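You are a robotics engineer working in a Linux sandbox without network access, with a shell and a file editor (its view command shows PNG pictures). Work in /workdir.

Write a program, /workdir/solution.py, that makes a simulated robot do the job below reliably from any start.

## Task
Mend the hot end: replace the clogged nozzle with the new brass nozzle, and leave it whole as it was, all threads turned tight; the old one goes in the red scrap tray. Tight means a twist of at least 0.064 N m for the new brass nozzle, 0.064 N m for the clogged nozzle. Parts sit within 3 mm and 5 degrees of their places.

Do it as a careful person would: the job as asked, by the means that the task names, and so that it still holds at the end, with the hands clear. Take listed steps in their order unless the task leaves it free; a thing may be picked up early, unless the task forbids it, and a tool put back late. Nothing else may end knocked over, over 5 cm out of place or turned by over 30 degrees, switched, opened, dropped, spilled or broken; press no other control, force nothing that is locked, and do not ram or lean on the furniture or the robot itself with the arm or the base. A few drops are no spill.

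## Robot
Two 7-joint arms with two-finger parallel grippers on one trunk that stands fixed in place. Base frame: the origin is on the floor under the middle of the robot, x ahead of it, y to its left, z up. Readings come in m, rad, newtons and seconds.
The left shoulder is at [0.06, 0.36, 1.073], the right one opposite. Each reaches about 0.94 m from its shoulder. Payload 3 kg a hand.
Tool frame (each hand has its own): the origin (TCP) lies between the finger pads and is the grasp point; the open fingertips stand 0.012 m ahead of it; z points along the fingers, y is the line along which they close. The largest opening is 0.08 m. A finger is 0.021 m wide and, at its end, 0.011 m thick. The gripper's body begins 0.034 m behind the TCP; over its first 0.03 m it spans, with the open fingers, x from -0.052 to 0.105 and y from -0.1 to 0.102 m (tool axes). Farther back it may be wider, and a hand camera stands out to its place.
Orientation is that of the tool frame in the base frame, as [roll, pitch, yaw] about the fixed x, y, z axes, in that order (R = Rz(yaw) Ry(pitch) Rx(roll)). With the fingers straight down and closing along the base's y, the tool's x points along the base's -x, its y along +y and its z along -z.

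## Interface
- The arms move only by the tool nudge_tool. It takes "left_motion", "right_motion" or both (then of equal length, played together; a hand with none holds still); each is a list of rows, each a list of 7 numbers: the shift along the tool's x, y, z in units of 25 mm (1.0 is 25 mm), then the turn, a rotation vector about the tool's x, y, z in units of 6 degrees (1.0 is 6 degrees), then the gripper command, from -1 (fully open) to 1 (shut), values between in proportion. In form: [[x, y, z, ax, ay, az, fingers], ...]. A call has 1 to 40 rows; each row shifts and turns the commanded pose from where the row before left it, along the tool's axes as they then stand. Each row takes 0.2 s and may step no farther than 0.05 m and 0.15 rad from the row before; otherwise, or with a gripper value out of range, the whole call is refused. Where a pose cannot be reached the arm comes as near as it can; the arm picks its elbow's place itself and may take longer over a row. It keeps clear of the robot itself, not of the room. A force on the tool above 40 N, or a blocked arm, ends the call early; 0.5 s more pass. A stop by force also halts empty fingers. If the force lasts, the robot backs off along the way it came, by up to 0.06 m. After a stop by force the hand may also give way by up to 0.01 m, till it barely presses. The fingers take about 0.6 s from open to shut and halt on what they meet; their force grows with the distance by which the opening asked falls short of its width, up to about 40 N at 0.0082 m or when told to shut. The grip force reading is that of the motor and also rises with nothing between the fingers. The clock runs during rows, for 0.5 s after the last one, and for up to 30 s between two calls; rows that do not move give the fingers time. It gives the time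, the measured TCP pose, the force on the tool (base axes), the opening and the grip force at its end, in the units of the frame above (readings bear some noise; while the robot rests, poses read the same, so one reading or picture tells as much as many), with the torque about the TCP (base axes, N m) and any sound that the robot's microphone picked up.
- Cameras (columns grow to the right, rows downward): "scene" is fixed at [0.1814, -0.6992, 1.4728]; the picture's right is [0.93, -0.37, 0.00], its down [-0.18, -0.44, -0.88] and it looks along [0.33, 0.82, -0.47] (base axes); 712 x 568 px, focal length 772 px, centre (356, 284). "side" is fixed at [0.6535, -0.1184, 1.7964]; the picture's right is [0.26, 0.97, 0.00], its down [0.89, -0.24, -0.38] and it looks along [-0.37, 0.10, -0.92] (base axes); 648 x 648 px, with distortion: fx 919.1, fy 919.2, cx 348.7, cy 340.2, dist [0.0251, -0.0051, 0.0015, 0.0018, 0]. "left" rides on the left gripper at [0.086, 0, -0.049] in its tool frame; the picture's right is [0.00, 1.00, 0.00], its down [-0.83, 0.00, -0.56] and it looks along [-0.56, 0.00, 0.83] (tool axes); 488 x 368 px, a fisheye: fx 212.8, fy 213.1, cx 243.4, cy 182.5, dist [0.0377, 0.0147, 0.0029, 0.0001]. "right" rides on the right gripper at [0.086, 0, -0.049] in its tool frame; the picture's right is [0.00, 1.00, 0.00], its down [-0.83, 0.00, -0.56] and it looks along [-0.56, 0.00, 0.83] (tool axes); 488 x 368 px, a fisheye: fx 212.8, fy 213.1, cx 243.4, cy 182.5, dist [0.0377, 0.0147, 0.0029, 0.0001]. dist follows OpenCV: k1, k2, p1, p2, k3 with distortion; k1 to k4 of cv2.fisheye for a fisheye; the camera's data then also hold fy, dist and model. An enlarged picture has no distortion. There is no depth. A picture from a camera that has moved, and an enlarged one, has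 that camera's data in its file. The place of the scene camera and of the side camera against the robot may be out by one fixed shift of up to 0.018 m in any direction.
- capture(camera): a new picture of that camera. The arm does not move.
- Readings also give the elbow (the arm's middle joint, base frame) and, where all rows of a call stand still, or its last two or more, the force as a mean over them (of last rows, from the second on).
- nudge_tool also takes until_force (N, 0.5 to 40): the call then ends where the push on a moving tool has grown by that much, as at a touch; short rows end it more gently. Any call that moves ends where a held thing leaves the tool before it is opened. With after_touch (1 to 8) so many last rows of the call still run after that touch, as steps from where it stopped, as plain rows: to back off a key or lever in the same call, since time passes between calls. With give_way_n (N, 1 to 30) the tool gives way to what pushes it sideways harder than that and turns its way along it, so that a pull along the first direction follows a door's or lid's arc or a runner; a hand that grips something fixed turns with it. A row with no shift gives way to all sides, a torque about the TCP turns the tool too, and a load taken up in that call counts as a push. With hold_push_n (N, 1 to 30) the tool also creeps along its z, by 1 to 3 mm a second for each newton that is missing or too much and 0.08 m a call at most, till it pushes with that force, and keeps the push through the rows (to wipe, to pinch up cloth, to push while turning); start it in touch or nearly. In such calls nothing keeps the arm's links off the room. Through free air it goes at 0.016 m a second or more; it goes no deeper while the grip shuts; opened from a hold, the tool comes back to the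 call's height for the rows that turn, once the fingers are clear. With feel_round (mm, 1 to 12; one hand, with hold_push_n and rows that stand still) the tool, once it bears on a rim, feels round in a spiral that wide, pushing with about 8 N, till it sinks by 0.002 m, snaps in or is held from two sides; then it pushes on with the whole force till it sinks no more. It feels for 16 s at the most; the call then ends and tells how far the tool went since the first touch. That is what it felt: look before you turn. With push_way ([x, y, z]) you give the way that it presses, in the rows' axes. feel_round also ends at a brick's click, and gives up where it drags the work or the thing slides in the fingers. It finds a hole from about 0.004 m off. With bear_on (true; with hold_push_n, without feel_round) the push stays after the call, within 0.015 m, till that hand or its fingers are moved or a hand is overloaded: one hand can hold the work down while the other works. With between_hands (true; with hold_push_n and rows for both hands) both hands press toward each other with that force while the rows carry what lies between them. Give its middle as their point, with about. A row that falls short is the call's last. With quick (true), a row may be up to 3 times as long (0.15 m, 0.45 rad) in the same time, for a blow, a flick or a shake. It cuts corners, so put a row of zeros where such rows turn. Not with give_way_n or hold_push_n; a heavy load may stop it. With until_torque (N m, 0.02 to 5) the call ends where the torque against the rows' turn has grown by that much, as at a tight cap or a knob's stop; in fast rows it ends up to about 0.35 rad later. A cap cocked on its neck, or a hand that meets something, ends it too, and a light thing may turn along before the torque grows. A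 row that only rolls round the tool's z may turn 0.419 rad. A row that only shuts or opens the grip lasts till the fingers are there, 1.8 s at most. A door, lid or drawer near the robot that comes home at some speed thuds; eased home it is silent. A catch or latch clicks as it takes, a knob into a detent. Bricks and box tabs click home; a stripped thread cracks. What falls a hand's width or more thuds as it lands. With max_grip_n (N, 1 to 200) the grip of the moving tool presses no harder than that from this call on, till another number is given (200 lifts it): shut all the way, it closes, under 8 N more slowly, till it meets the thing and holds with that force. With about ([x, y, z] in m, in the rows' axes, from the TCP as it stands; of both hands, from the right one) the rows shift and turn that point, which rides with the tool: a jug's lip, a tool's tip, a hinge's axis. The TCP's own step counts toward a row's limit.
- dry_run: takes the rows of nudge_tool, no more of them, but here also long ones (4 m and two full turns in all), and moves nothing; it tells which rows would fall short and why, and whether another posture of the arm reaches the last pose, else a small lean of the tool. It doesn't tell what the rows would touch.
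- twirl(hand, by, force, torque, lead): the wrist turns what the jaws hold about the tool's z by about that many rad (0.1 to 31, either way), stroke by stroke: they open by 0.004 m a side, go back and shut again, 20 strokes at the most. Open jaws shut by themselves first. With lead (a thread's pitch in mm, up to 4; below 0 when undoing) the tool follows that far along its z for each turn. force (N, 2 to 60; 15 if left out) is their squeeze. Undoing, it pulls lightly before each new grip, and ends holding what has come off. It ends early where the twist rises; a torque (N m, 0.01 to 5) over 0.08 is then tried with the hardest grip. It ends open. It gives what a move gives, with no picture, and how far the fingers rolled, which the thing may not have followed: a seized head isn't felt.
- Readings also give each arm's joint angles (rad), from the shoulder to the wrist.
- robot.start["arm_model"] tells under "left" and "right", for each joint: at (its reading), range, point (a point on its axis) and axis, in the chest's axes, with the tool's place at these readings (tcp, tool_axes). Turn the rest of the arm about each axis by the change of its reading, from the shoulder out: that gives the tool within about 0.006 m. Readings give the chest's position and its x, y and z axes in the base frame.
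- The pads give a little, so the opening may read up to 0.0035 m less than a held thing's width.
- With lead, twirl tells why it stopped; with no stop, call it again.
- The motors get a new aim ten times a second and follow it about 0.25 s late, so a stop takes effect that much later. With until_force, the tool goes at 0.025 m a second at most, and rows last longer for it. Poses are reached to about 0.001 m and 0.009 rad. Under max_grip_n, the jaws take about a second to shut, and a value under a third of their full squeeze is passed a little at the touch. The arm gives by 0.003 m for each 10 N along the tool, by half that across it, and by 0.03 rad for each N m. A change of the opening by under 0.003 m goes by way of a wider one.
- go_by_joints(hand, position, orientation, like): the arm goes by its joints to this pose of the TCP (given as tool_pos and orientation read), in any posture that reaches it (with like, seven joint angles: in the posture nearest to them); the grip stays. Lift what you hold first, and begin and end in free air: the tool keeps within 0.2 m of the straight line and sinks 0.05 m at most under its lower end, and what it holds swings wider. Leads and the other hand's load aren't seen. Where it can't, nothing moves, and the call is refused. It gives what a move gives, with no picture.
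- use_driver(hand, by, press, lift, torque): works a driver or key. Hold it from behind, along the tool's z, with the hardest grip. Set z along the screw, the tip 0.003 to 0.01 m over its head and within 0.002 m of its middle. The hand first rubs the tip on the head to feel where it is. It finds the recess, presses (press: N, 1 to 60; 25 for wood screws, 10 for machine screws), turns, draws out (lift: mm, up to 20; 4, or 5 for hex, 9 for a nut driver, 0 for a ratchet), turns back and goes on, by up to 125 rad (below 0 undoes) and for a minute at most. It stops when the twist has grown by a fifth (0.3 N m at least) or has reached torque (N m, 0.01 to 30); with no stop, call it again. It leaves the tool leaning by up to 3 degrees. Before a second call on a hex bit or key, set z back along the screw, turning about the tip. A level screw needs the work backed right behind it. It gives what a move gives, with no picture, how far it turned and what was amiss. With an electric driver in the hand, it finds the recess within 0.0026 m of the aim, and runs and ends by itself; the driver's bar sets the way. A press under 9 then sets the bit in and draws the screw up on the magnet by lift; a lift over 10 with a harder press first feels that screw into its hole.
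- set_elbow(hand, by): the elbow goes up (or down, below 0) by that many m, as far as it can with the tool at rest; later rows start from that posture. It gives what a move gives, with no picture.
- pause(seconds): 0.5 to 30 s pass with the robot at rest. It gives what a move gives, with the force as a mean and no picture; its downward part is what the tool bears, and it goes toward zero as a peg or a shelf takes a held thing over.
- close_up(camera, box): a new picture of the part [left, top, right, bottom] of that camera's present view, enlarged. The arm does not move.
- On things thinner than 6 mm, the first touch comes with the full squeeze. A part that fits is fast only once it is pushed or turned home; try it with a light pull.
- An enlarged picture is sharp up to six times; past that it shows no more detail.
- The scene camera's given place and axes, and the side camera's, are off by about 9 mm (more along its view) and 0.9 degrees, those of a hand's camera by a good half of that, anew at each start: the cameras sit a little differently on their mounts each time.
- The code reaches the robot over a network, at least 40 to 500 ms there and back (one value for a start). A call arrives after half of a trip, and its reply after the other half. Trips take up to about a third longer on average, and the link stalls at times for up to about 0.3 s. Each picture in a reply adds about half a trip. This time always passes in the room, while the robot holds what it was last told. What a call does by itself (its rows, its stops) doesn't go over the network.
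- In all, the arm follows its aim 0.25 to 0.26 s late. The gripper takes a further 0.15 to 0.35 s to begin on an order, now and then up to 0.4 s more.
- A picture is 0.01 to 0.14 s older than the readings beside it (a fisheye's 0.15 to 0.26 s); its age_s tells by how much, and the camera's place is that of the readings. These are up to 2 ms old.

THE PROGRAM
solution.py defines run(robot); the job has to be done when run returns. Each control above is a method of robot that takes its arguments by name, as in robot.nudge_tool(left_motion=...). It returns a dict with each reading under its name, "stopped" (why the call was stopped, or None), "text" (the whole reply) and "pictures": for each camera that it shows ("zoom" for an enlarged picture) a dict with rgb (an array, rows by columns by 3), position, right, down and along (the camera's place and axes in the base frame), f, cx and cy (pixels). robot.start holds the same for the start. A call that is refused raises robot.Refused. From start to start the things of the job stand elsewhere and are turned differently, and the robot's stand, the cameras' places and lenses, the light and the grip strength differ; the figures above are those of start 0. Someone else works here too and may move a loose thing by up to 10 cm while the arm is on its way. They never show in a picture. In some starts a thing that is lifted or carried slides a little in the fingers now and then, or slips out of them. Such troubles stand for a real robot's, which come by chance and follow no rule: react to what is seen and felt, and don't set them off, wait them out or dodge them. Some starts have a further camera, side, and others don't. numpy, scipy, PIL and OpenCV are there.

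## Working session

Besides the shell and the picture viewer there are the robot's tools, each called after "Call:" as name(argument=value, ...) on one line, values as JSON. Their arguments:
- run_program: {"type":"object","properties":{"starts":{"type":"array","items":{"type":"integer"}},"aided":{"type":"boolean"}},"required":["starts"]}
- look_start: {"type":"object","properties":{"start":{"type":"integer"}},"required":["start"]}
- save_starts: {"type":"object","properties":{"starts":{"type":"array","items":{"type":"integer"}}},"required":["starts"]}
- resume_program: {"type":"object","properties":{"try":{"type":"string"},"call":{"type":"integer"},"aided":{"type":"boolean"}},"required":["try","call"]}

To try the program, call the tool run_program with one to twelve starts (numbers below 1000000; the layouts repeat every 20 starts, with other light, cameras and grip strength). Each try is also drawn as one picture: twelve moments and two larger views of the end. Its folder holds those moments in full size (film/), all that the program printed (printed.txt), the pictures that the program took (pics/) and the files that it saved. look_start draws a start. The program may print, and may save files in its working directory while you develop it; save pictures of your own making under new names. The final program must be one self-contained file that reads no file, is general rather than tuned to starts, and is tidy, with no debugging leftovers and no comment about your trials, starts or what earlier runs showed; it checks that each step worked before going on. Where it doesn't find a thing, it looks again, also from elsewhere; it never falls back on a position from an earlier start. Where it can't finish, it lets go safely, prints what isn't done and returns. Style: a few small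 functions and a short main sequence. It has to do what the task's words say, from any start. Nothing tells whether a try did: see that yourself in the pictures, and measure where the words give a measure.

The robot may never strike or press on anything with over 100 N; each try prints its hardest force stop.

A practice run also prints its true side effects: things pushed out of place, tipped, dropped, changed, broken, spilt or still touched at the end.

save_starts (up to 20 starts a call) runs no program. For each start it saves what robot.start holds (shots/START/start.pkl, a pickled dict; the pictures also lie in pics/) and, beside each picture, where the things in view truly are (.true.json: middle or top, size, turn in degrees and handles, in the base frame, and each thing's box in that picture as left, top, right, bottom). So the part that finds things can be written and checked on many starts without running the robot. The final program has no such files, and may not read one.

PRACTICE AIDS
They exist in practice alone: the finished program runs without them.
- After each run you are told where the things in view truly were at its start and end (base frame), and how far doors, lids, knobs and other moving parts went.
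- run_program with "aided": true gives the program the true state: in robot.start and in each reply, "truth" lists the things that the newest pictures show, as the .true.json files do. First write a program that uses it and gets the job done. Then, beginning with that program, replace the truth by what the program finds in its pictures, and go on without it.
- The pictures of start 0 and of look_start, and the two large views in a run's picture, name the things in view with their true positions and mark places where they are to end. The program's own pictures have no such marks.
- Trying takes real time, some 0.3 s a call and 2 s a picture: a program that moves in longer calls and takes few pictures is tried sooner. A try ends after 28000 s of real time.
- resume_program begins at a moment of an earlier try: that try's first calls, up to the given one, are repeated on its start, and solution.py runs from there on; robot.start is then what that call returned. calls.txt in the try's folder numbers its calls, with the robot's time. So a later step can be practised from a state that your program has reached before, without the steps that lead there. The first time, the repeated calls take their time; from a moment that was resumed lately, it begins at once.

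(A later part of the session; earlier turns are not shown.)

Call:
run_program(starts=[80,81,92,93], aided=true)

```text
start 80: the program ran to its end; ended at 538 s after 192 calls; force stops 0; side effects: none; picture: runs/042_start80/film.png
truly, at the start (base frame, m): new brass nozzle middle [0.41, -0.084, 0.913], turned -115.0 degrees; silicone sock middle [0.485, 0.01, 0.972], turned -90.0 degrees; clogged nozzle middle [0.485, 0.01, 0.976], turned -90.0 degrees; scrap top [0.485, -0.14, 0.904], turned -90.0 degrees; red scrap tray middle [0.485, -0.14, 0.911], turned -90.0 degrees; nozzle holder middle [0.475, 0.145, 0.907], turned -90.0 degrees; sanding block middle [0.685, 0.215, 0.914], turned -18.0 degrees; printed box cover middle [0.69, 0.09, 0.907], turned -99.0 degrees; sponge middle [0.71, 0.325, 0.916]; printed test pin middle [0.82, 0.185, 0.925], turned -90.0 degrees; peeled brim middle [0.785, 0.076, 0.9], turned 40.0 degrees
truly, at the end (base frame, m): new brass nozzle middle [0.485, 0.01, 0.976], turned -122.0 degrees; silicone sock middle [0.485, 0.01, 0.972], turned -90.0 degrees; clogged nozzle middle [0.486, -0.14, 0.917], turned -91.0 degrees; scrap top [0.485, -0.14, 0.904], turned -90.0 degrees

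192  538.0 nudge [ 0.4425 -0.5607  1.3019] yaw 0 lean 0 w 0.0376  
The hot end is mended.
                                                                                                                                                                                                                                                                                                                                                                                                                                                                                                                                                                                                                                                                                                                                                                                                                                                                                                                                                                                                                                                                                                                                                                                                                                                                                                                                                                                                                                                                                                                                                                                                                                                                                                                                                                                                                                                                                                                                                                                                                                                                                                                                                                                                                                                                                        
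EVENTS 145:Setback: the silicone sock does not go into its place ; 152:Setback: the silicone sock does not go into its place ; 158:Setback: the silicone sock has to be taken anew ; 192:The hot end is mended.

start 81: the program ran to its end; ended at 842 s after 301 calls; force stops 0; side effects: none; picture: runs/042_start81/film.png
truly, at the start (base frame, m): new brass nozzle middle [0.274, 0.036, 0.913], turned -84.0 degrees; silicone sock middle [0.335, 0.06, 0.972], turned -90.0 degrees; clogged nozzle middle [0.335, 0.06, 0.976], turned -90.0 degrees; scrap top [0.335, -0.09, 0.904], turned -90.0 degrees; sanding block middle [0.535, 0.265, 0.914], turned -18.0 degrees; sponge middle [0.56, 0.375, 0.916]; printed test pin middle [0.67, 0.235, 0.925], turned -90.0 degrees; printed box cover middle [0.54, 0.14, 0.907], turned -99.0 degrees; printed fit gauge middle [0.7, 0.3, 0.914], turned -70.0 degrees; filament end middle [0.499, 0.435, 0.901], turned -90.0 degrees; peeled brim middle [0.635, 0.126, 0.9], turned 40.0 degrees; red scrap tray middle [0.335, -0.09, 0.911], turned -90.0 degrees; nozzle holder middle [0.325, 0.195, 0.907], turned -90.0 degrees; bed glue tin middle [0.72, 0.41, 0.91], turned -114.0 degrees; soaking tub middle [0.81, 0.18, 0.938], turned -90.0 degrees; spare build plate middle [0.59, 0.54, 0.902], turned -83.0 degrees
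truly, at the end (base frame, m): new brass nozzle middle [0.335, 0.06, 0.976], turned 169.0 degrees; silicone sock middle [0.335, 0.06, 0.972], turned -89.0 degrees; clogged nozzle middle [0.336, -0.09, 0.917], turned 164.0 degrees; scrap top [0.335, -0.091, 0.904], turned -90.0 degrees; spare build plate middle [0.59, 0.54, 0.902], turned -83.0 degrees; sponge middle [0.56, 0.375, 0.916]
                                                                                                                                                                                                                                                                                                                                                                                                                                                                                                                                                                                                                                                                                                                                                                                                                                                                                                                                                                                                                                                                                                                                                                                                                                                                                                                                                                                                                                                                                                                                                                                                                                                                                                                                                                                                                                                                                                                                                                                                                                                                                      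                                                                                                         
EVENTS 154:Setback: the silicone sock does not go into its place ; 165:Setback: the sock is not home ; 190:Setback: the silicone sock finds no rest there ; 196:Setback: the silicone sock has to be taken anew ; 211:Setback: the silicone sock has moved ; 237:Setback: the silicone sock has to be taken anew ; 266:Setback: the silicone sock has to be taken anew ; 301:The hot end is mended.

start 92: the program ran to its end; ended at 515 s after 193 calls; force stops 1, the hardest at 40 N; side effects: none; picture: runs/042_start92/film.png
truly, at the start (base frame, m): new brass nozzle middle [0.219, 0.017, 0.913], turned -179.0 degrees; silicone sock middle [0.285, -0.04, 0.972], turned -90.0 degrees; clogged nozzle middle [0.285, -0.04, 0.976], turned -90.0 degrees; scrap top [0.368, -0.026, 0.904], turned 74.0 degrees; printed test pin middle [0.62, 0.135, 0.925], turned -90.0 degrees; printed fit gauge middle [0.65, 0.2, 0.914], turned -70.0 degrees; sanding block middle [0.485, 0.165, 0.914], turned -18.0 degrees; sponge middle [0.51, 0.275, 0.916]; peeled brim middle [0.585, 0.026, 0.9], turned 40.0 degrees; printed box cover middle [0.49, 0.04, 0.907], turned -99.0 degrees; bed glue tin middle [0.67, 0.31, 0.91], turned -114.0 degrees; soaking tub middle [0.76, 0.08, 0.938], turned -90.0 degrees; glue tin lid middle [0.74, 0.25, 0.904], turned -90.0 degrees; filament end middle [0.45, 0.335, 0.901], turned -90.0 degrees; felt dauber middle [0.685, 0.4, 0.935], turned -90.0 degrees; sample tray middle [0.71, -0.14, 0.914], turned -90.0 degrees
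truly, at the end (base frame, m): new brass nozzle middle [0.285, -0.04, 0.976], turned -79.0 degrees; silicone sock middle [0.285, -0.04, 0.972], turned -90.0 degrees; clogged nozzle middle [0.366, -0.026, 0.917], turned -15.0 degrees; scrap top [0.368, -0.026, 0.904], turned 74.0 degrees; spare build plate middle [0.54, 0.44, 0.902], turned -83.0 degrees
193  515.4 nudge [ 0.4395 -0.5613  1.3023] yaw -0 lean 0 w 0.0376  
The hot end is mended.
                                                                                                                                                                                                                                                                                                                                                                                                                                                                                                                                                                                                                                                                                                                                                                                                                                                                                                                                                                                                                                                                                                                                                                                                                                                                                                                                                                                                                                                                                                                                                                                                                                                                                                                                                                                                                                                                                                                                                                                                                             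                                                                                                                                                                                                                                                           
EVENTS 146:Setback: the silicone sock does not go into its place ; 153:Setback: the silicone sock does not go into its place ; 159:Setback: the silicone sock has to be taken anew ; 193:The hot end is mended.

start 93: the program ran to its end; ended at 653 s after 209 calls; force stops 0; side effects: none; picture: runs/042_start93/film.png
truly, at the start (base frame, m): new brass nozzle middle [0.425, -0.107, 0.913], turned -151.0 degrees; silicone sock middle [0.335, -0.09, 0.972], turned -90.0 degrees; clogged nozzle middle [0.335, -0.09, 0.976], turned -90.0 degrees; scrap top [0.412, 0.012, 0.904], turned 100.0 degrees; printed test pin middle [0.67, 0.085, 0.925], turned -90.0 degrees; sanding block middle [0.535, 0.115, 0.914], turned -18.0 degrees; sponge middle [0.56, 0.225, 0.916]; printed box cover middle [0.54, -0.01, 0.907], turned -99.0 degrees; printed fit gauge middle [0.7, 0.15, 0.914], turned -70.0 degrees; peeled brim middle [0.635, -0.024, 0.9], turned 40.0 degrees; red scrap tray middle [0.412, 0.012, 0.911], turned 100.0 degrees; soaking tub middle [0.81, 0.03, 0.938], turned -90.0 degrees; bed glue tin middle [0.72, 0.26, 0.91], turned -114.0 degrees; filament end middle [0.499, 0.285, 0.901], turned -90.0 degrees; glue tin lid middle [0.79, 0.2, 0.904], turned -90.0 degrees; nozzle holder middle [0.325, 0.045, 0.907], turned -90.0 degrees
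truly, at the end (base frame, m): new brass nozzle middle [0.335, -0.09, 0.976], turned -145.0 degrees; silicone sock middle [0.335, -0.09, 0.972], turned -90.0 degrees; clogged nozzle middle [0.413, 0.01, 0.917], turned -164.0 degrees; scrap top [0.412, 0.012, 0.904], turned 100.0 degrees
47.5 nudge [ 0.3339 -0.0897  1.3031] yaw -96 lean -0 w 0.0379  
209  652.7 nudge [0.4408 0.561  1.301 ] yaw 0 lean 0 w 0.0379  
The hot end is mended.
                                                                                                                                                                                                                                                                                                                                                                                                                                                                                                                                                                                                                                                                                                                                                                                                                                                                                                                                                                                                                                                                                                                                                                                                                                                                                                                                                                                                                                                                                                                                                                                                                                                                                                                                                                                                                                                                                                                                                                                                                                     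                                                                                                                                                                                                                                                   
EVENTS 147:Setback: the silicone sock slipped out of the fingers ; 170:Setback: the silicone sock has to be taken anew ; 209:The hot end is mended.
```

```bash
cd /workdir; ls; cat dev/build.sh; grep -a -n "force" runs/042_start92/printed.txt | head -20
```

```text
__pycache__
dev
good_028.py
good_029.py
good_030.py
good_033.py
m.png
m_scene0.png
m_scene1.png
pics
runs
shots
solution.py
src
src_bak_1505
start0
#!/bin/sh
cd /workdir; cat src/*.py > solution.py
for f in "$@"; do cat dev/$f.py >> solution.py; done
python3 -m py_compile solution.py && wc -l solution.py
39: 47   69.5 nudge [ 0.2848 -0.0405  0.9772] yaw 0 lean -0 w 0.0377 {'until_force': 3} 
46: 55   82.8 nudge [ 0.3799 -0.1341  0.9181] yaw 120 lean -0 w 0.0257 {'until_force': 3} hold [0.5 0.  7. ] true [-0.  -0.1  6.1] tilt 0 stopped in row 4 (right hand): the force on the tool changed by as much as was asked
53: 63   97.6 nudge [ 0.2848 -0.0398  0.9858] yaw 92 lean -0 w 0.0294 {'until_force': 3} 
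54: 64  162.2 twirl [ 0.285  -0.0402  0.9878] yaw -118 lean 0 w 0.0217 {'by': -31, 'force': 25, 'lead': -1.0} fingers rolled: -15.184 | strokes: 6
55: 65  220.9 twirl [ 0.285  -0.0399  0.9954] yaw -78 lean 1 w 0.0127 {'by': -31, 'force': 25, 'lead': -1.0} fingers rolled: -13.265 | strokes: 5 | stopped: it has come off its thread and is still held
59: 70  229.6 nudge [ 0.3659 -0.0261  0.9281] yaw 180 lean 0 w 0.0126 {'until_force': 3} hold [ 0.1  0.  10. ] true [ 0.1 -0.2 10.1] tilt 1 stopped in row 4 (right hand): the force on the tool changed by as much as was asked
73: 91  254.0 nudge [0.2202 0.0184 0.9186] yaw -45 lean 0 w 0.0267 {'until_force': 3} 
80: 99  265.0 nudge [ 0.2828 -0.04    0.9944] yaw -0 lean -15 w 0.0128 {'until_force': 3} hold [-0.1 -0.   6.7] true [-1.   0.   4.8] tilt 15 
83:102  273.2 nudge [ 0.2801 -0.04    0.9845] yaw -0 lean -15 w 0.0127 {'hold_push_n': 5, 'feel_round': 2} hold [-0.1 -0.   6.7] true [-3.6  0.   5.6] tilt 0 the right tool went since the first touch: [-0.0027, -0.0006, -0.0026] | stopped in row 5 (right hand): the force on the tool passed its limit at 40 N (the readings are from after the stop)
91:110  347.6 twirl [ 0.2851 -0.0401  0.987 ] yaw -48 lean -0 w 0.0217 {'by': 31, 'force': 25, 'lead': 1.0, 'torque': 0.13} fingers rolled: 18.151 | strokes: 7
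99:118  396.9 twirl [ 0.285  -0.0399  0.985 ] yaw 85 lean 0 w 0.0217 {'by': 31, 'force': 25, 'lead': 1.0, 'torque': 0.13} fingers rolled: 6.981 | strokes: 5 | stopped: the twist at the wrist rose to the torque asked for
114:137  420.3 nudge [ 0.3798 -0.1339  0.9165] yaw 119 lean -0 w 0.0375 {'until_force': 3} 
121:145  433.6 nudge [ 0.2837 -0.0386  0.9892] yaw 0 lean -15 w 0.0254 {'until_force': 3} hold [-0.6  0.   3.3] true [ 0.8 -0.4  4.1] tilt 15 stopped in row 3 (right hand): the force on the tool changed by as much as was asked
128:152  446.0 nudge [ 0.2846 -0.0402  0.9909] yaw 0 lean -15 w 0.0254 {'until_force': 3} hold [-0.6  0.   3.4] true [0.6 0.2 3.9] tilt 15 stopped in row 3 (right hand): the force on the tool changed by as much as was asked
134:158  462.4 nudge [0.349  0.0921 0.9181] yaw -30 lean -10 w 0.0254 {'until_force': 3} hold [-0.6  0.   3.4] true [ 0.6 -0.1  4. ] tilt 10 stopped in row 4 (right hand): the force on the tool changed by as much as was asked
148:175  483.7 nudge [0.3512 0.092  0.9183] yaw -120 lean -0 w 0.0378 {'until_force': 3} 
156:184  494.8 nudge [ 0.2854 -0.0391  0.9913] yaw -90 lean 1 w 0.0259 {'until_force': 3} hold [-0.5  0.   6.6] true [-1.  -0.4  5.3] tilt 0 
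```

```bash
cd /workdir; dev/build.sh; wc -l solution.py; cat solution.py | sed -n 1,520p
```

```text
962 solution.py
962 solution.py
"""Replace the hot end's clogged nozzle with the new brass one.

One arm does the work, guided by its hand camera. Parts are found by colour and placed by
fitting their shapes to the outlines seen; the camera's mount is calibrated on the sock first.
"""
import contextlib
import functools
import itertools
from collections import namedtuple

import cv2
import numpy as np
from scipy.optimize import least_squares
from scipy.spatial.transform import Rotation

UP = np.array([0.0, 0.0, 1.0])


class Setback(Exception):
    """A step went wrong in a way that another attempt may put right."""


# ---------------------------------------------------------------- geometry

class Pose:
    """A position p and axes R; `pose @ x` carries points or another pose out of its frame."""

    def __init__(self, p, R=np.eye(3)):
        self.p, self.R = np.array(p, float), R

    def __matmul__(self, other):
        if isinstance(other, Pose):
            return Pose(self @ other.p, self.R @ other.R)
        return np.asarray(other) @ self.R.T + self.p

    def inverse(self):
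        return Pose(-self.p @ self.R, self.R.T)

    def raised(self, height):
        return Pose(self.p + height * UP, self.R)


def turn(axis, angle):
    return Rotation.from_euler(axis, angle).as_matrix()


def rotation(vector):
    return Rotation.from_rotvec(vector).as_matrix()


def fingers_down(yaw, lean=0.0, roll=0.0):
    """Tool axes pointing down; a positive lean raises the camera's side."""
    return turn("z", yaw) @ np.diag([-1.0, 1.0, -1.0]) @ turn("y", lean) @ turn("x", roll)


def yaw_of(R):
    return np.arctan2(-R[0, 1], R[1, 1])


def bearing(vector):
    return np.arctan2(vector[1], vector[0])


def wrap(angle, middle=0.0):
    return (angle - middle + np.pi) % (2 * np.pi) - np.pi + middle


def at_height(p, z):
    return np.array([p[0], p[1], z])


def apart(p, q):
    """Horizontal distance."""
    return np.linalg.norm((p - q)[..., :2], axis=-1)


def box(size):
    return np.array(list(itertools.product((-0.5, 0.5), repeat=3))) * size


def grid(low, high, step):
    """Points that fill a box, about step apart."""
    ticks = [np.linspace(a, b, int(np.ceil((b - a) / step)) + 1) for a, b in zip(low, high)]
    return np.array(list(itertools.product(*ticks)))


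def rings(*profile, n=20):
    """Points on circles about z, each circle given as (radius, height)."""
    angles = np.linspace(0, 2 * np.pi, n, endpoint=False)
    return np.array([[r * np.cos(a), r * np.sin(a), z] for r, z in profile for a in angles])


# ---------------------------------------------------------------- the parts

# pieces: convex pieces about the part's middle, z up as it is mounted; spins: how many like
# positions it has about z; width: between the fingers; leeway: by how much a grasp may lack depth;
# sure: the least match that counts as seen
Part = namedtuple("Part", "name colour pieces spins width leeway sure")

NOZZLE_SHAPE = [rings((0.002, -0.0135), (0.0028, -0.0123), (0.0028, -0.0049)),
                rings((0.0069, -0.0049), (0.0069, 0.0061)),
                rings((0.0036, 0.0061), (0.0036, 0.0094), (0.0005, 0.0137))]
NEW = Part("new brass nozzle", "brass", NOZZLE_SHAPE, 24, 0.014, 0.003, 0.45)
OLD = Part("clogged nozzle", "soot", NOZZLE_SHAPE, 24, 0.014, 0.003, 0.3)
SOCK = Part("silicone sock", "blue", [box([0.0256, 0.0256, 0.0236])], 4, 0.026, 0.013, 0.45)
TRAY = Part("scrap tray", "red", [box([0.098, 0.078, 0.022])], 2, 0.08, 0, 0.35)

# the hot end, in heights above the middle of its seated sock
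BENCH_TOP, BLOCK_TOP, CLEAR = -0.072, -0.001, 0.028
NOZZLE_TIGHT, NOZZLE_LOOSE = 0.0035, 0.0075
HOME_WITHIN = 0.0022  # a part seen no higher than this above its place is home
BLOCK_AND_SINK = grid([-0.0105, -0.0105, BENCH_TOP], [0.0105, 0.0105, BLOCK_TOP], 0.006)
PITCH_MM = 1.0
# the twist asked for, call by call: weak fingers slip before the first; all are well over the 0.064 N m needed
TIGHTENING_NM = (0.13, 0.13, 0.13, 0.11, 0.1, 0.09, 0.09)


def points_of(part, pose):
    return pose @ np.vstack(part.pieces)


def spun(part, pose):
    """The poses, this one first, in which the part looks just the same."""
    return [Pose(pose.p, pose.R @ turn("z", k * 2 * np.pi / part.spins)) for k in range(part.spins)]


def spun_like(part, pose, R):
    return max(spun(part, pose), key=lambda like: np.sum(like.R * R))


def radius_of(part):
    return np.linalg.norm(np.vstack(part.pieces), axis=1).max()


# ---------------------------------------------------------------- seeing

class View:
    """A picture with its camera, whose mount is off by a shift and a turn in its own axes."""

    def __init__(self, picture, mount):
        self.picture = picture
        axes = np.array([picture["right"], picture["down"], picture["along"]]).T
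        self.pose = Pose(picture["position"], axes) @ Pose(mount[:3], rotation(mount[3:]))
        self.f = np.array([picture["f"], picture.get("fy", picture["f"])])
        self.centre = np.array([picture["cx"], picture["cy"]])
        self.size = np.array(picture["rgb"].shape[1::-1])
        self.fisheye = [*picture["dist"][::-1], 1] if picture.get("model") == "fisheye" else None

    def project(self, points):
        d = self.pose.inverse() @ points
        if not self.fisheye:
            return self.centre + self.f * d[..., :2] / d[..., 2:]
        r = np.linalg.norm(d[..., :2], axis=-1, keepdims=True) + 1e-12
        angle = np.arctan2(r, d[..., 2:])
        return self.centre + self.f * d[..., :2] / r * angle * np.polyval(self.fisheye, angle ** 2)

    def point(self, pixel, height):
        """Where the line of sight through a fisheye pixel comes down to a height."""
        q = (pixel - self.centre) / self.f
        angle = r = np.linalg.norm(q) + 1e-12
        for _ in range(6):
            angle = r / np.polyval(self.fisheye, angle ** 2)
        ray = self.pose.R @ [*(q / r * np.sin(angle)), np.cos(angle)]
        return self.pose.p + ray * (height - self.pose.p[2]) / min(ray[2], -1e-3)

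    def pixel_size(self, point):
        return np.linalg.norm(point - self.pose.p) / self.f[0]

    def sample(self, image, points):
        """The image's values at these points; zero outside the picture."""
        u, v = self.project(np.reshape(points, (1, -1, 3))).astype(np.float32).transpose(2, 0, 1)
        return cv2.remap(image.astype(np.float32), u, v, cv2.INTER_LINEAR)[0]


def tints(picture):
    """Per pixel, in logarithms: brightness, red over green, green over blue."""
    smooth = cv2.GaussianBlur(picture["rgb"].astype(np.float32), (0, 0), 0.8)
    red, green, blue = np.log(smooth + 6).transpose(2, 0, 1)
    return red, red - green, green - blue


def wood_tint(picture):
    """The bench top's two tints, from a picture that shows much of it."""
    _, warm, yellow = tints(picture)
    wood = (yellow > 0.5) & (warm > 0.05) & (warm < 0.5)
    return np.median(warm[wood]), np.median(yellow[wood])


def colour_mask(picture, colour, wood):
    light, warm, yellow = tints(picture)
    redder, yellower = warm - wood[0], yellow - wood[1]
    return {"blue": warm + yellow < -0.4,
            "red": (warm > 0.75) & (yellow < 0.45),
            "brass": (yellower > 0.24) & (np.abs(redder) < 0.6),
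            "wood": (np.abs(yellower) < 0.3) & (np.abs(redder) < 0.18),
            "soot": (light < np.percentile(light, 90) - 1.1) & (warm + yellow > 0.25) & (warm < 0.85),
            }[colour].astype(np.uint8)


def patches(picture, colour, wood, gap, thread):
    """The outlines of a colour's patches, less gaps and threads finer than so many pixels."""
    mask = colour_mask(picture, colour, wood)
    for operation, size in ((cv2.MORPH_CLOSE, gap), (cv2.MORPH_OPEN, thread)):
        kernel = cv2.getStructuringElement(cv2.MORPH_ELLIPSE, (int(size) // 2 * 2 + 1,) * 2)
        mask = cv2.morphologyEx(mask, operation, kernel)
    return [c[:, 0] for c in cv2.findContours(mask, cv2.RETR_EXTERNAL, cv2.CHAIN_APPROX_NONE)[0]]


def hull_of(pixels):
    return pixels[cv2.convexHull(pixels.astype(np.float32), returnPoints=False)[:, 0]]


def outside(pixels, corners):
    """How far pixels lie outside the convex hull of corners (negative: inside)."""
    hull = hull_of(corners)
    edges = np.roll(hull, -1, axis=0) - hull
    normals = edges[:, ::-1] * [1, -1] / np.linalg.norm(edges, axis=1, keepdims=True)
    return (pixels @ normals.T - (hull * normals).sum(axis=1)).max(axis=1)


class Sighting:
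    """The outline of a part's colour that a view shows around a point."""

    def __init__(self, view, part, point, wood):
        self.view, self.part, self.scale = view, part, view.pixel_size(point)
        radius, grain = radius_of(part) / self.scale, 0.0015 / self.scale
        thread = 3 * grain if part is OLD else grain  # dark edges and shadows hang on to soot
        near = [c for c in patches(view.picture, part.colour, wood, grain, thread)
                if np.linalg.norm(c.mean(axis=0) - view.project(point)) < 1.5 * radius
                and cv2.contourArea(c) > 0.08 * radius ** 2]
        if not near:
            raise Setback(f"the {part.name} is not where it was")
        middle = max(near, key=cv2.contourArea).mean(axis=0)
        edge = np.vstack([c for c in near if np.linalg.norm(c.mean(axis=0) - middle) < 0.7 * radius])
        self.hull = hull_of(edge).astype(np.float32)
        edge = edge[outside(edge, self.hull) * self.scale > -0.0012]  # highlights cut notches
        self.outline = edge[np.linspace(0, len(edge) - 1, 100).astype(int)]

    def misfit(self, pose, view=None):
        """The outline's distances from the part's silhouette, in units of 0.6 mm."""
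        corners = [(view or self.view).project(pose @ piece) for piece in self.part.pieces]
        return np.min([outside(self.outline, c) for c in corners], axis=0) * self.scale / 0.0006

    def match(self, pose):
        """From 0 to 1: how well the part in this pose covers the patch and follows its outline."""
        drawn = hull_of(self.view.project(points_of(self.part, pose))).astype(np.float32)
        shared = cv2.intersectConvexConvex(drawn, self.hull)[0]
        cover = shared / (cv2.contourArea(drawn) + cv2.contourArea(self.hull) - shared)
        tolerance = max(1, 2 * self.scale / 0.0006)
        return cover * np.mean(1 / (1 + (self.misfit(pose) / tolerance) ** 2))


def robust_fit(misfits, slack):
    """The changes that make the misfits least; slack tells how large each may well be."""
    spread = np.diag(slack)[:, np.array(slack) > 0]

    def residuals(x, bound):
        r = np.concatenate(misfits(spread @ x))
        return np.concatenate([r / np.sqrt(1 + np.abs(r) / bound + (r / bound / 3) ** 2), x])

    x = np.zeros(spread.shape[1])
    for bound in (5, 0.5):
        x = least_squares(residuals, x, args=(bound,), ftol=1e-3, max_nfev=20).x
    return spread @ x


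def fit_pose(sightings, guess, slack, axes=np.eye(3)):
    """The pose that fits the sightings, and its mean match with them.

    slack holds three shifts along the axes and three turns about them.
    """
    def pose(d):
        return Pose(guess.p + axes @ d[:3], rotation(axes @ d[3:]) @ guess.R)

    found = pose(robust_fit(lambda d: [s.misfit(pose(d)) for s in sightings], slack))
    return found, np.mean([s.match(found) for s in sightings])


def fit_resting(sightings, point, rise):
    """The best fit of a part that rests near point, in any attitude; rise is the height's slack."""
    part, shift = sightings[0].part, [0.02, 0.02, rise]
    if part.pieces is not NOZZLE_SHAPE:
        fits = [fit_pose(sightings, Pose(point, turn("z", a)), shift + [0.01, 0.01, 1])
                for a in np.arange(0, 2 * np.pi / part.spins, np.pi / 4)]
        return max(fits, key=lambda fit: fit[1])
    standing = fit_pose(sightings, Pose(point), shift + [0, 0, 0])
    if standing[1] > 0.85:
        return standing
    lying = [fit_pose(sightings, Pose(point, turn("z", a) @ turn("y", tilt)), shift + [0.3] * 3)
             for a in np.arange(6) * np.pi / 3 for tilt in (1.2, 1.9)]
    best = max(lying, key=lambda fit: fit[1])
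    return best if best[1] > standing[1] + 0.08 else standing


def orient_sock(pose, view):
    """Turn a fitted box so that z points out of the sock's top, by what its upper face shows:
    the top's small hole, the wide opening, or a side with the dark seam next to the top."""
    across = np.linspace(-0.0122, 0.0122, 123)
    x, y = np.meshgrid(across, across)
    face = pose @ np.stack([x, y, np.full_like(x, 0.0122)], axis=-1)
    shade = np.log(view.sample(view.picture["rgb"][..., 2], face) + 6).reshape(x.shape)
    border = np.maximum(np.abs(x), np.abs(y))
    hole, inner = np.median(shade[np.hypot(x, y) < 0.003]), shade[(border > 0.006) & (border < 0.0085)]
    if inner.std() > 0.12:
        return Pose(pose.p, pose.R @ turn("x", np.pi))
    if inner.mean() - hole > 0.3:
        return pose
    profiles = [np.rot90(shade, k)[20:-20].mean(axis=0)[-22:] for k in range(4)]
    seams = [(np.minimum(p[:-6], p[6:]) - p[3:-3]).max() for p in profiles]
    return Pose(pose.p, pose.R @ turn("z", np.argmax(seams) * np.pi / 2) @ turn("y", np.pi / 2))


def fit_mount(sightings, guess, mount):
    """The sock's pose and the camera mount's error, near those given, that together fit all the sightings."""
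    def pose(d):
        return Pose(guess.p + d[:3], turn("z", d[3]) @ guess.R)

    d = robust_fit(lambda d: [s.misfit(pose(d), View(s.view.picture, mount + d[4:])) for s in sightings],
                   [0.02] * 3 + [0.3] + [0.004] * 3 + [0.007] * 3)
    return pose(d), mount + d[4:]


# ---------------------------------------------------------------- the arm

CAMERA = Pose([0.086, 0, -0.049], np.array([[0, 1, 0], [-0.8266, 0, -0.5628], [-0.5628, 0, 0.8266]]).T)
MIDDLE_OF_REACH = 0.53
EMPTY = 0.003  # shut fingers that read less than this hold nothing


@functools.lru_cache
def hand_boxes(opening):
    """The hand as (low corner, high corner) boxes in the tool frame: fingers, body, wrist."""
    boxes = [([-0.052, -0.1, -0.075], [0.105, 0.102, -0.034]), ([-0.06, -0.06, -0.25], [0.06, 0.06, -0.075])]
    for thick, back, front in ((0.012, 0.002, 0.012), (0.018, -0.012, 0.002), (0.03, -0.034, -0.012)):
        boxes += [([-0.0105, opening / 2, back], [0.0105, opening / 2 + thick, front]),
                  ([-0.0105, -opening / 2 - thick, back], [0.0105, -opening / 2, front])]
    return np.array(boxes)


@functools.lru_cache
def hand_points(opening):
    return np.vstack([grid(low, high, max(0.006, min(high - low) / 2)) for low, high in hand_boxes(opening)])


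def hand_gap(tool, opening, points):
    """The least distance between the hand at this tool pose and the points."""
    local, boxes = (tool.inverse() @ points)[:, None], hand_boxes(opening)
    return np.linalg.norm(local - np.clip(local, boxes[:, 0], boxes[:, 1]), axis=-1).min()


class Arm:
    """One arm with its fingers and camera. held is the part in the fingers and hold its pose there."""

    def __init__(self, robot, hand):
        self.robot, self.hand, self.reading = robot, hand, robot.start
        self.side = 1 if hand == "left" else -1
        self.shoulder = np.array(robot.start["chest position"]) + [0.06, 0.36 * self.side, 0]
        self.grip, self.held, self.hold = -1.0, None, None
        self.mount, self.calibrated = np.zeros(6), False
        self.lens = robot.start["pictures"][hand]

    @property
    def pose(self):
        angles = self.reading[self.hand + "_orientation"]
        return Pose(self.reading[self.hand + "_tool_pos"], turn("xyz", angles))

    @property
    def width(self):
        return self.reading[self.hand + "_gripper_width"]

    def easy_yaw(self, p):
        """The yaw at p that has the wrist in the middle of its range."""
        return bearing(p - self.shoulder) - 0.65 * self.side

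    def strain(self, places):
        """How far the worst of these places is from the middle of the arm's reach."""
        return np.abs(apart(places, self.shoulder) - MIDDLE_OF_REACH).max()

    def within_reach(self, p):
        distance = apart(p, self.shoulder)
        return self.shoulder + (p - self.shoulder) * np.clip(distance, 0.33, 0.68) / distance

    def yaw(self):
        """The present yaw, counted on past half a turn where the wrist has gone that far."""
        pose = self.pose
        wrist = self.side * (self.reading[self.hand + "_joint angles"][6] + np.pi / 4)
        return wrap(yaw_of(pose.R), self.easy_yaw(pose.p) + (wrist if pose.R[2, 2] < -0.95 else 0))

    def rows(self, goal, stride=1.0):
        """Rows along the straight line to goal, turning the way that the wrist allows."""
        start, first = self.pose, self.yaw()
        slight = abs(wrap(yaw_of(goal.R) - first)) < 0.1
        last = wrap(yaw_of(goal.R), first if slight else self.easy_yaw(goal.p))
        tilt = turn("z", -first) @ start.R
        bend = Rotation.from_matrix(tilt.T @ turn("z", -last) @ goal.R).as_rotvec()
        shift, angle = goal.p - start.p, abs(last - first) + np.linalg.norm(bend)
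        n = int(max(np.linalg.norm(shift) / 0.035, angle / 0.13) / stride) + 1
        axes = [turn("z", first + (last - first) * t) @ tilt @ rotation(bend * t) for t in np.linspace(0, 1, n + 1)]
        return [[*(shift @ a / n / 0.025).tolist(),
                 *(Rotation.from_matrix(a.T @ b).as_rotvec() / np.radians(6)).tolist(), self.grip]
                for a, b in zip(axes, axes[1:])]

    def rest(self, n):
        return [[0, 0, 0, 0, 0, 0, self.grip]] * n

    def reaches(self, goal):
        return "fall short" not in self.robot.dry_run(**{self.hand + "_motion": self.rows(goal, 2)})["text"]

    def play(self, rows, **options):
        """Play rows and return why they stopped, if they did."""
        for i in range(0, len(rows), 40):
            self.reading = self.robot.nudge_tool(**{self.hand + "_motion": rows[i:i + 40]}, **options)
            stopped = self.reading["stopped"] or ""
            if self.held and self.width < EMPTY:
                part, self.held = self.held, None
                raise Setback(f"the {part.name} slipped out of the fingers")
            if stopped and not options:
                raise Setback(stopped)
        return stopped

    def move(self, goal, stride=1.0):
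        self.play(self.rows(goal, stride) + self.rest(2))

    def near(self, goal):
        return np.linalg.norm(self.pose.p - goal.p) < 0.01 and np.abs(self.pose.R - goal.R).max() < 0.1

    def change_posture(self, goal):
        """Go to goal, high in free air, by the joints."""
        self.move(Pose(at_height(self.pose.p, goal.p[2]), self.pose.R))
        self.reading = self.robot.go_by_joints(
            hand=self.hand, position=goal.p.tolist(), orientation=Rotation.from_matrix(goal.R).as_euler("xyz").tolist(),
            like=list(self.robot.start[self.hand + "_joint angles"]))

    def touch(self, goal):
        """Go gently toward goal and tell whether something was touched on the way."""
        return bool(self.play(self.rows(goal, 0.3), until_force=3))

    def settle(self, goal):
        """Correct the small error that the joints' friction leaves."""
        for _ in range(4):
            if apart(self.pose.p, goal.p) < 0.0006 and abs(self.pose.p[2] - goal.p[2]) < 0.001:
                return
            self.move(goal)

    def fingers(self, opening, force=200):
        self.grip, self.held = float(1 - opening / 0.04), None
        self.play(self.rest(3), max_grip_n=force)

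    def twirl(self, by, **options):
        """Turn the nozzle between the fingers along its thread; return why that stopped, if it did."""
        self.reading = self.robot.twirl(hand=self.hand, by=by, force=25, lead=float(np.sign(by) * PITCH_MM), **options)
        self.grip = 1.0 if self.width < 0.016 else float(1 - self.width / 0.04)
        return self.reading["stopped"] or ""

    def look(self):
        return View(self.robot.capture(camera=self.hand)["pictures"][self.hand], self.mount)

    def look_at(self, point, radius):
        """An enlarged view of the ball with this radius around point."""
        camera = self.pose @ CAMERA
        aim = View(dict(self.lens, position=camera.p, **dict(zip(("right", "down", "along"), camera.R.T))), self.mount)
        half = int(np.clip(radius / aim.pixel_size(point), 30, 150))
        u, v = np.clip(aim.project(point), half, aim.size - half).astype(int).tolist()
        reply = self.robot.close_up(camera=self.hand, box=[u - half, v - half, u + half, v + half])
        return View(reply["pictures"]["zoom"], self.mount)

    def park(self):
        self.move(Pose(at_height(self.pose.p, self.shoulder[2] + 0.23), self.pose.R))
        self.move(Pose(self.shoulder + [0.38, 0.2 * self.side, 0.23], fingers_down(0)))


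# ---------------------------------------------------------------- finding and handling parts

# where to look from in a search: shifts along x and y, and the tool's yaw
STATIONS = [(0, 0, 0), (-0.06, 0.14, 0.6), (-0.06, -0.14, -0.6), (0.12, -0.12, 0.6), (0.12, 0.12, -0.6)]
# views that calibrate the camera: yaw from the easy one, lean, roll, the sock's place in the tool frame
CALIBRATION_VIEWS = [(0, 0, 0, (0, 0, 0.1)), (-1.1, 0, 0, (0.05, 0.06, 0.06)), (-2.2, 0, 0.3, (0, 0, 0.055)),
                     (-1.1, 0, 0, (0.05, -0.06, 0.06)), (0, 0.4, 0, (0, 0, 0.06)), (1.1, 0, -0.3, (0, 0, 0.055)),
                     (2.2, 0, 0, (0.04, 0, 0.055)), (1.1, 0, 0, (-0.03, 0.05, 0.08)), (0, 0, 0, (0, 0, 0.05))]
YAWS, LEANS = np.radians(np.arange(0, 360, 15)), np.radians(np.arange(-30, 51, 10))
MARGIN = 0.012  # by which open fingers stand wider than a part

Option = namedtuple("Option", "tool opening dislike")


def lean_to_mount(R):
    """The hand's lean at which a part with the axes R in the tool frame stands upright."""
    return np.arctan2(R[0, 2], -R[2, 2])


def square(part, R):
    """Whether a part with the axes R in the tool frame has its sides flat against the pads."""
    return abs(R[1, 2]) < 0.15 and abs(wrap(part.spins * np.arctan2(R[1, 0], R[1, 1]))) < 0.15 * part.spins


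def mountable(part, R):
    return square(part, R) and np.radians(-42) < lean_to_mount(R) < np.radians(94)


def laying(R):
    """For a part with the axes R in the tool frame: the least angle that the hand can leave it
    off standing or lying on its side, and the lean that does so."""
    tilts = {lean: np.arccos(np.clip(fingers_down(0, lean)[2] @ R[:, 2], -1, 1)) for lean in LEANS[1:]}
    return min((min(tilt, abs(tilt - np.pi / 2)) + 0.05 * abs(lean), lean) for lean, tilt in tilts.items())


def tip_reach(lean):
    """How far the fingertips reach below the TCP."""
    return 0.012 * abs(np.cos(lean)) + 0.0105 * abs(np.sin(lean))


def grasps(part, pose):
    """Ways to pinch a resting part; those are liked best that let it be mounted as it is held."""
    axis, points = pose.R[:, 2], points_of(part, pose)
    first = yaw_of(pose.R) if abs(axis[2]) > 0.9 else bearing(axis)
    for yaw, lean in itertools.product(first + YAWS, LEANS[:-1]):
        R = fingers_down(yaw, lean)
        held, width = R.T @ pose.R, np.ptp(points @ R[:, 1])
        if part is not OLD and mountable(part, held):
            needed = lean_to_mount(held)
```

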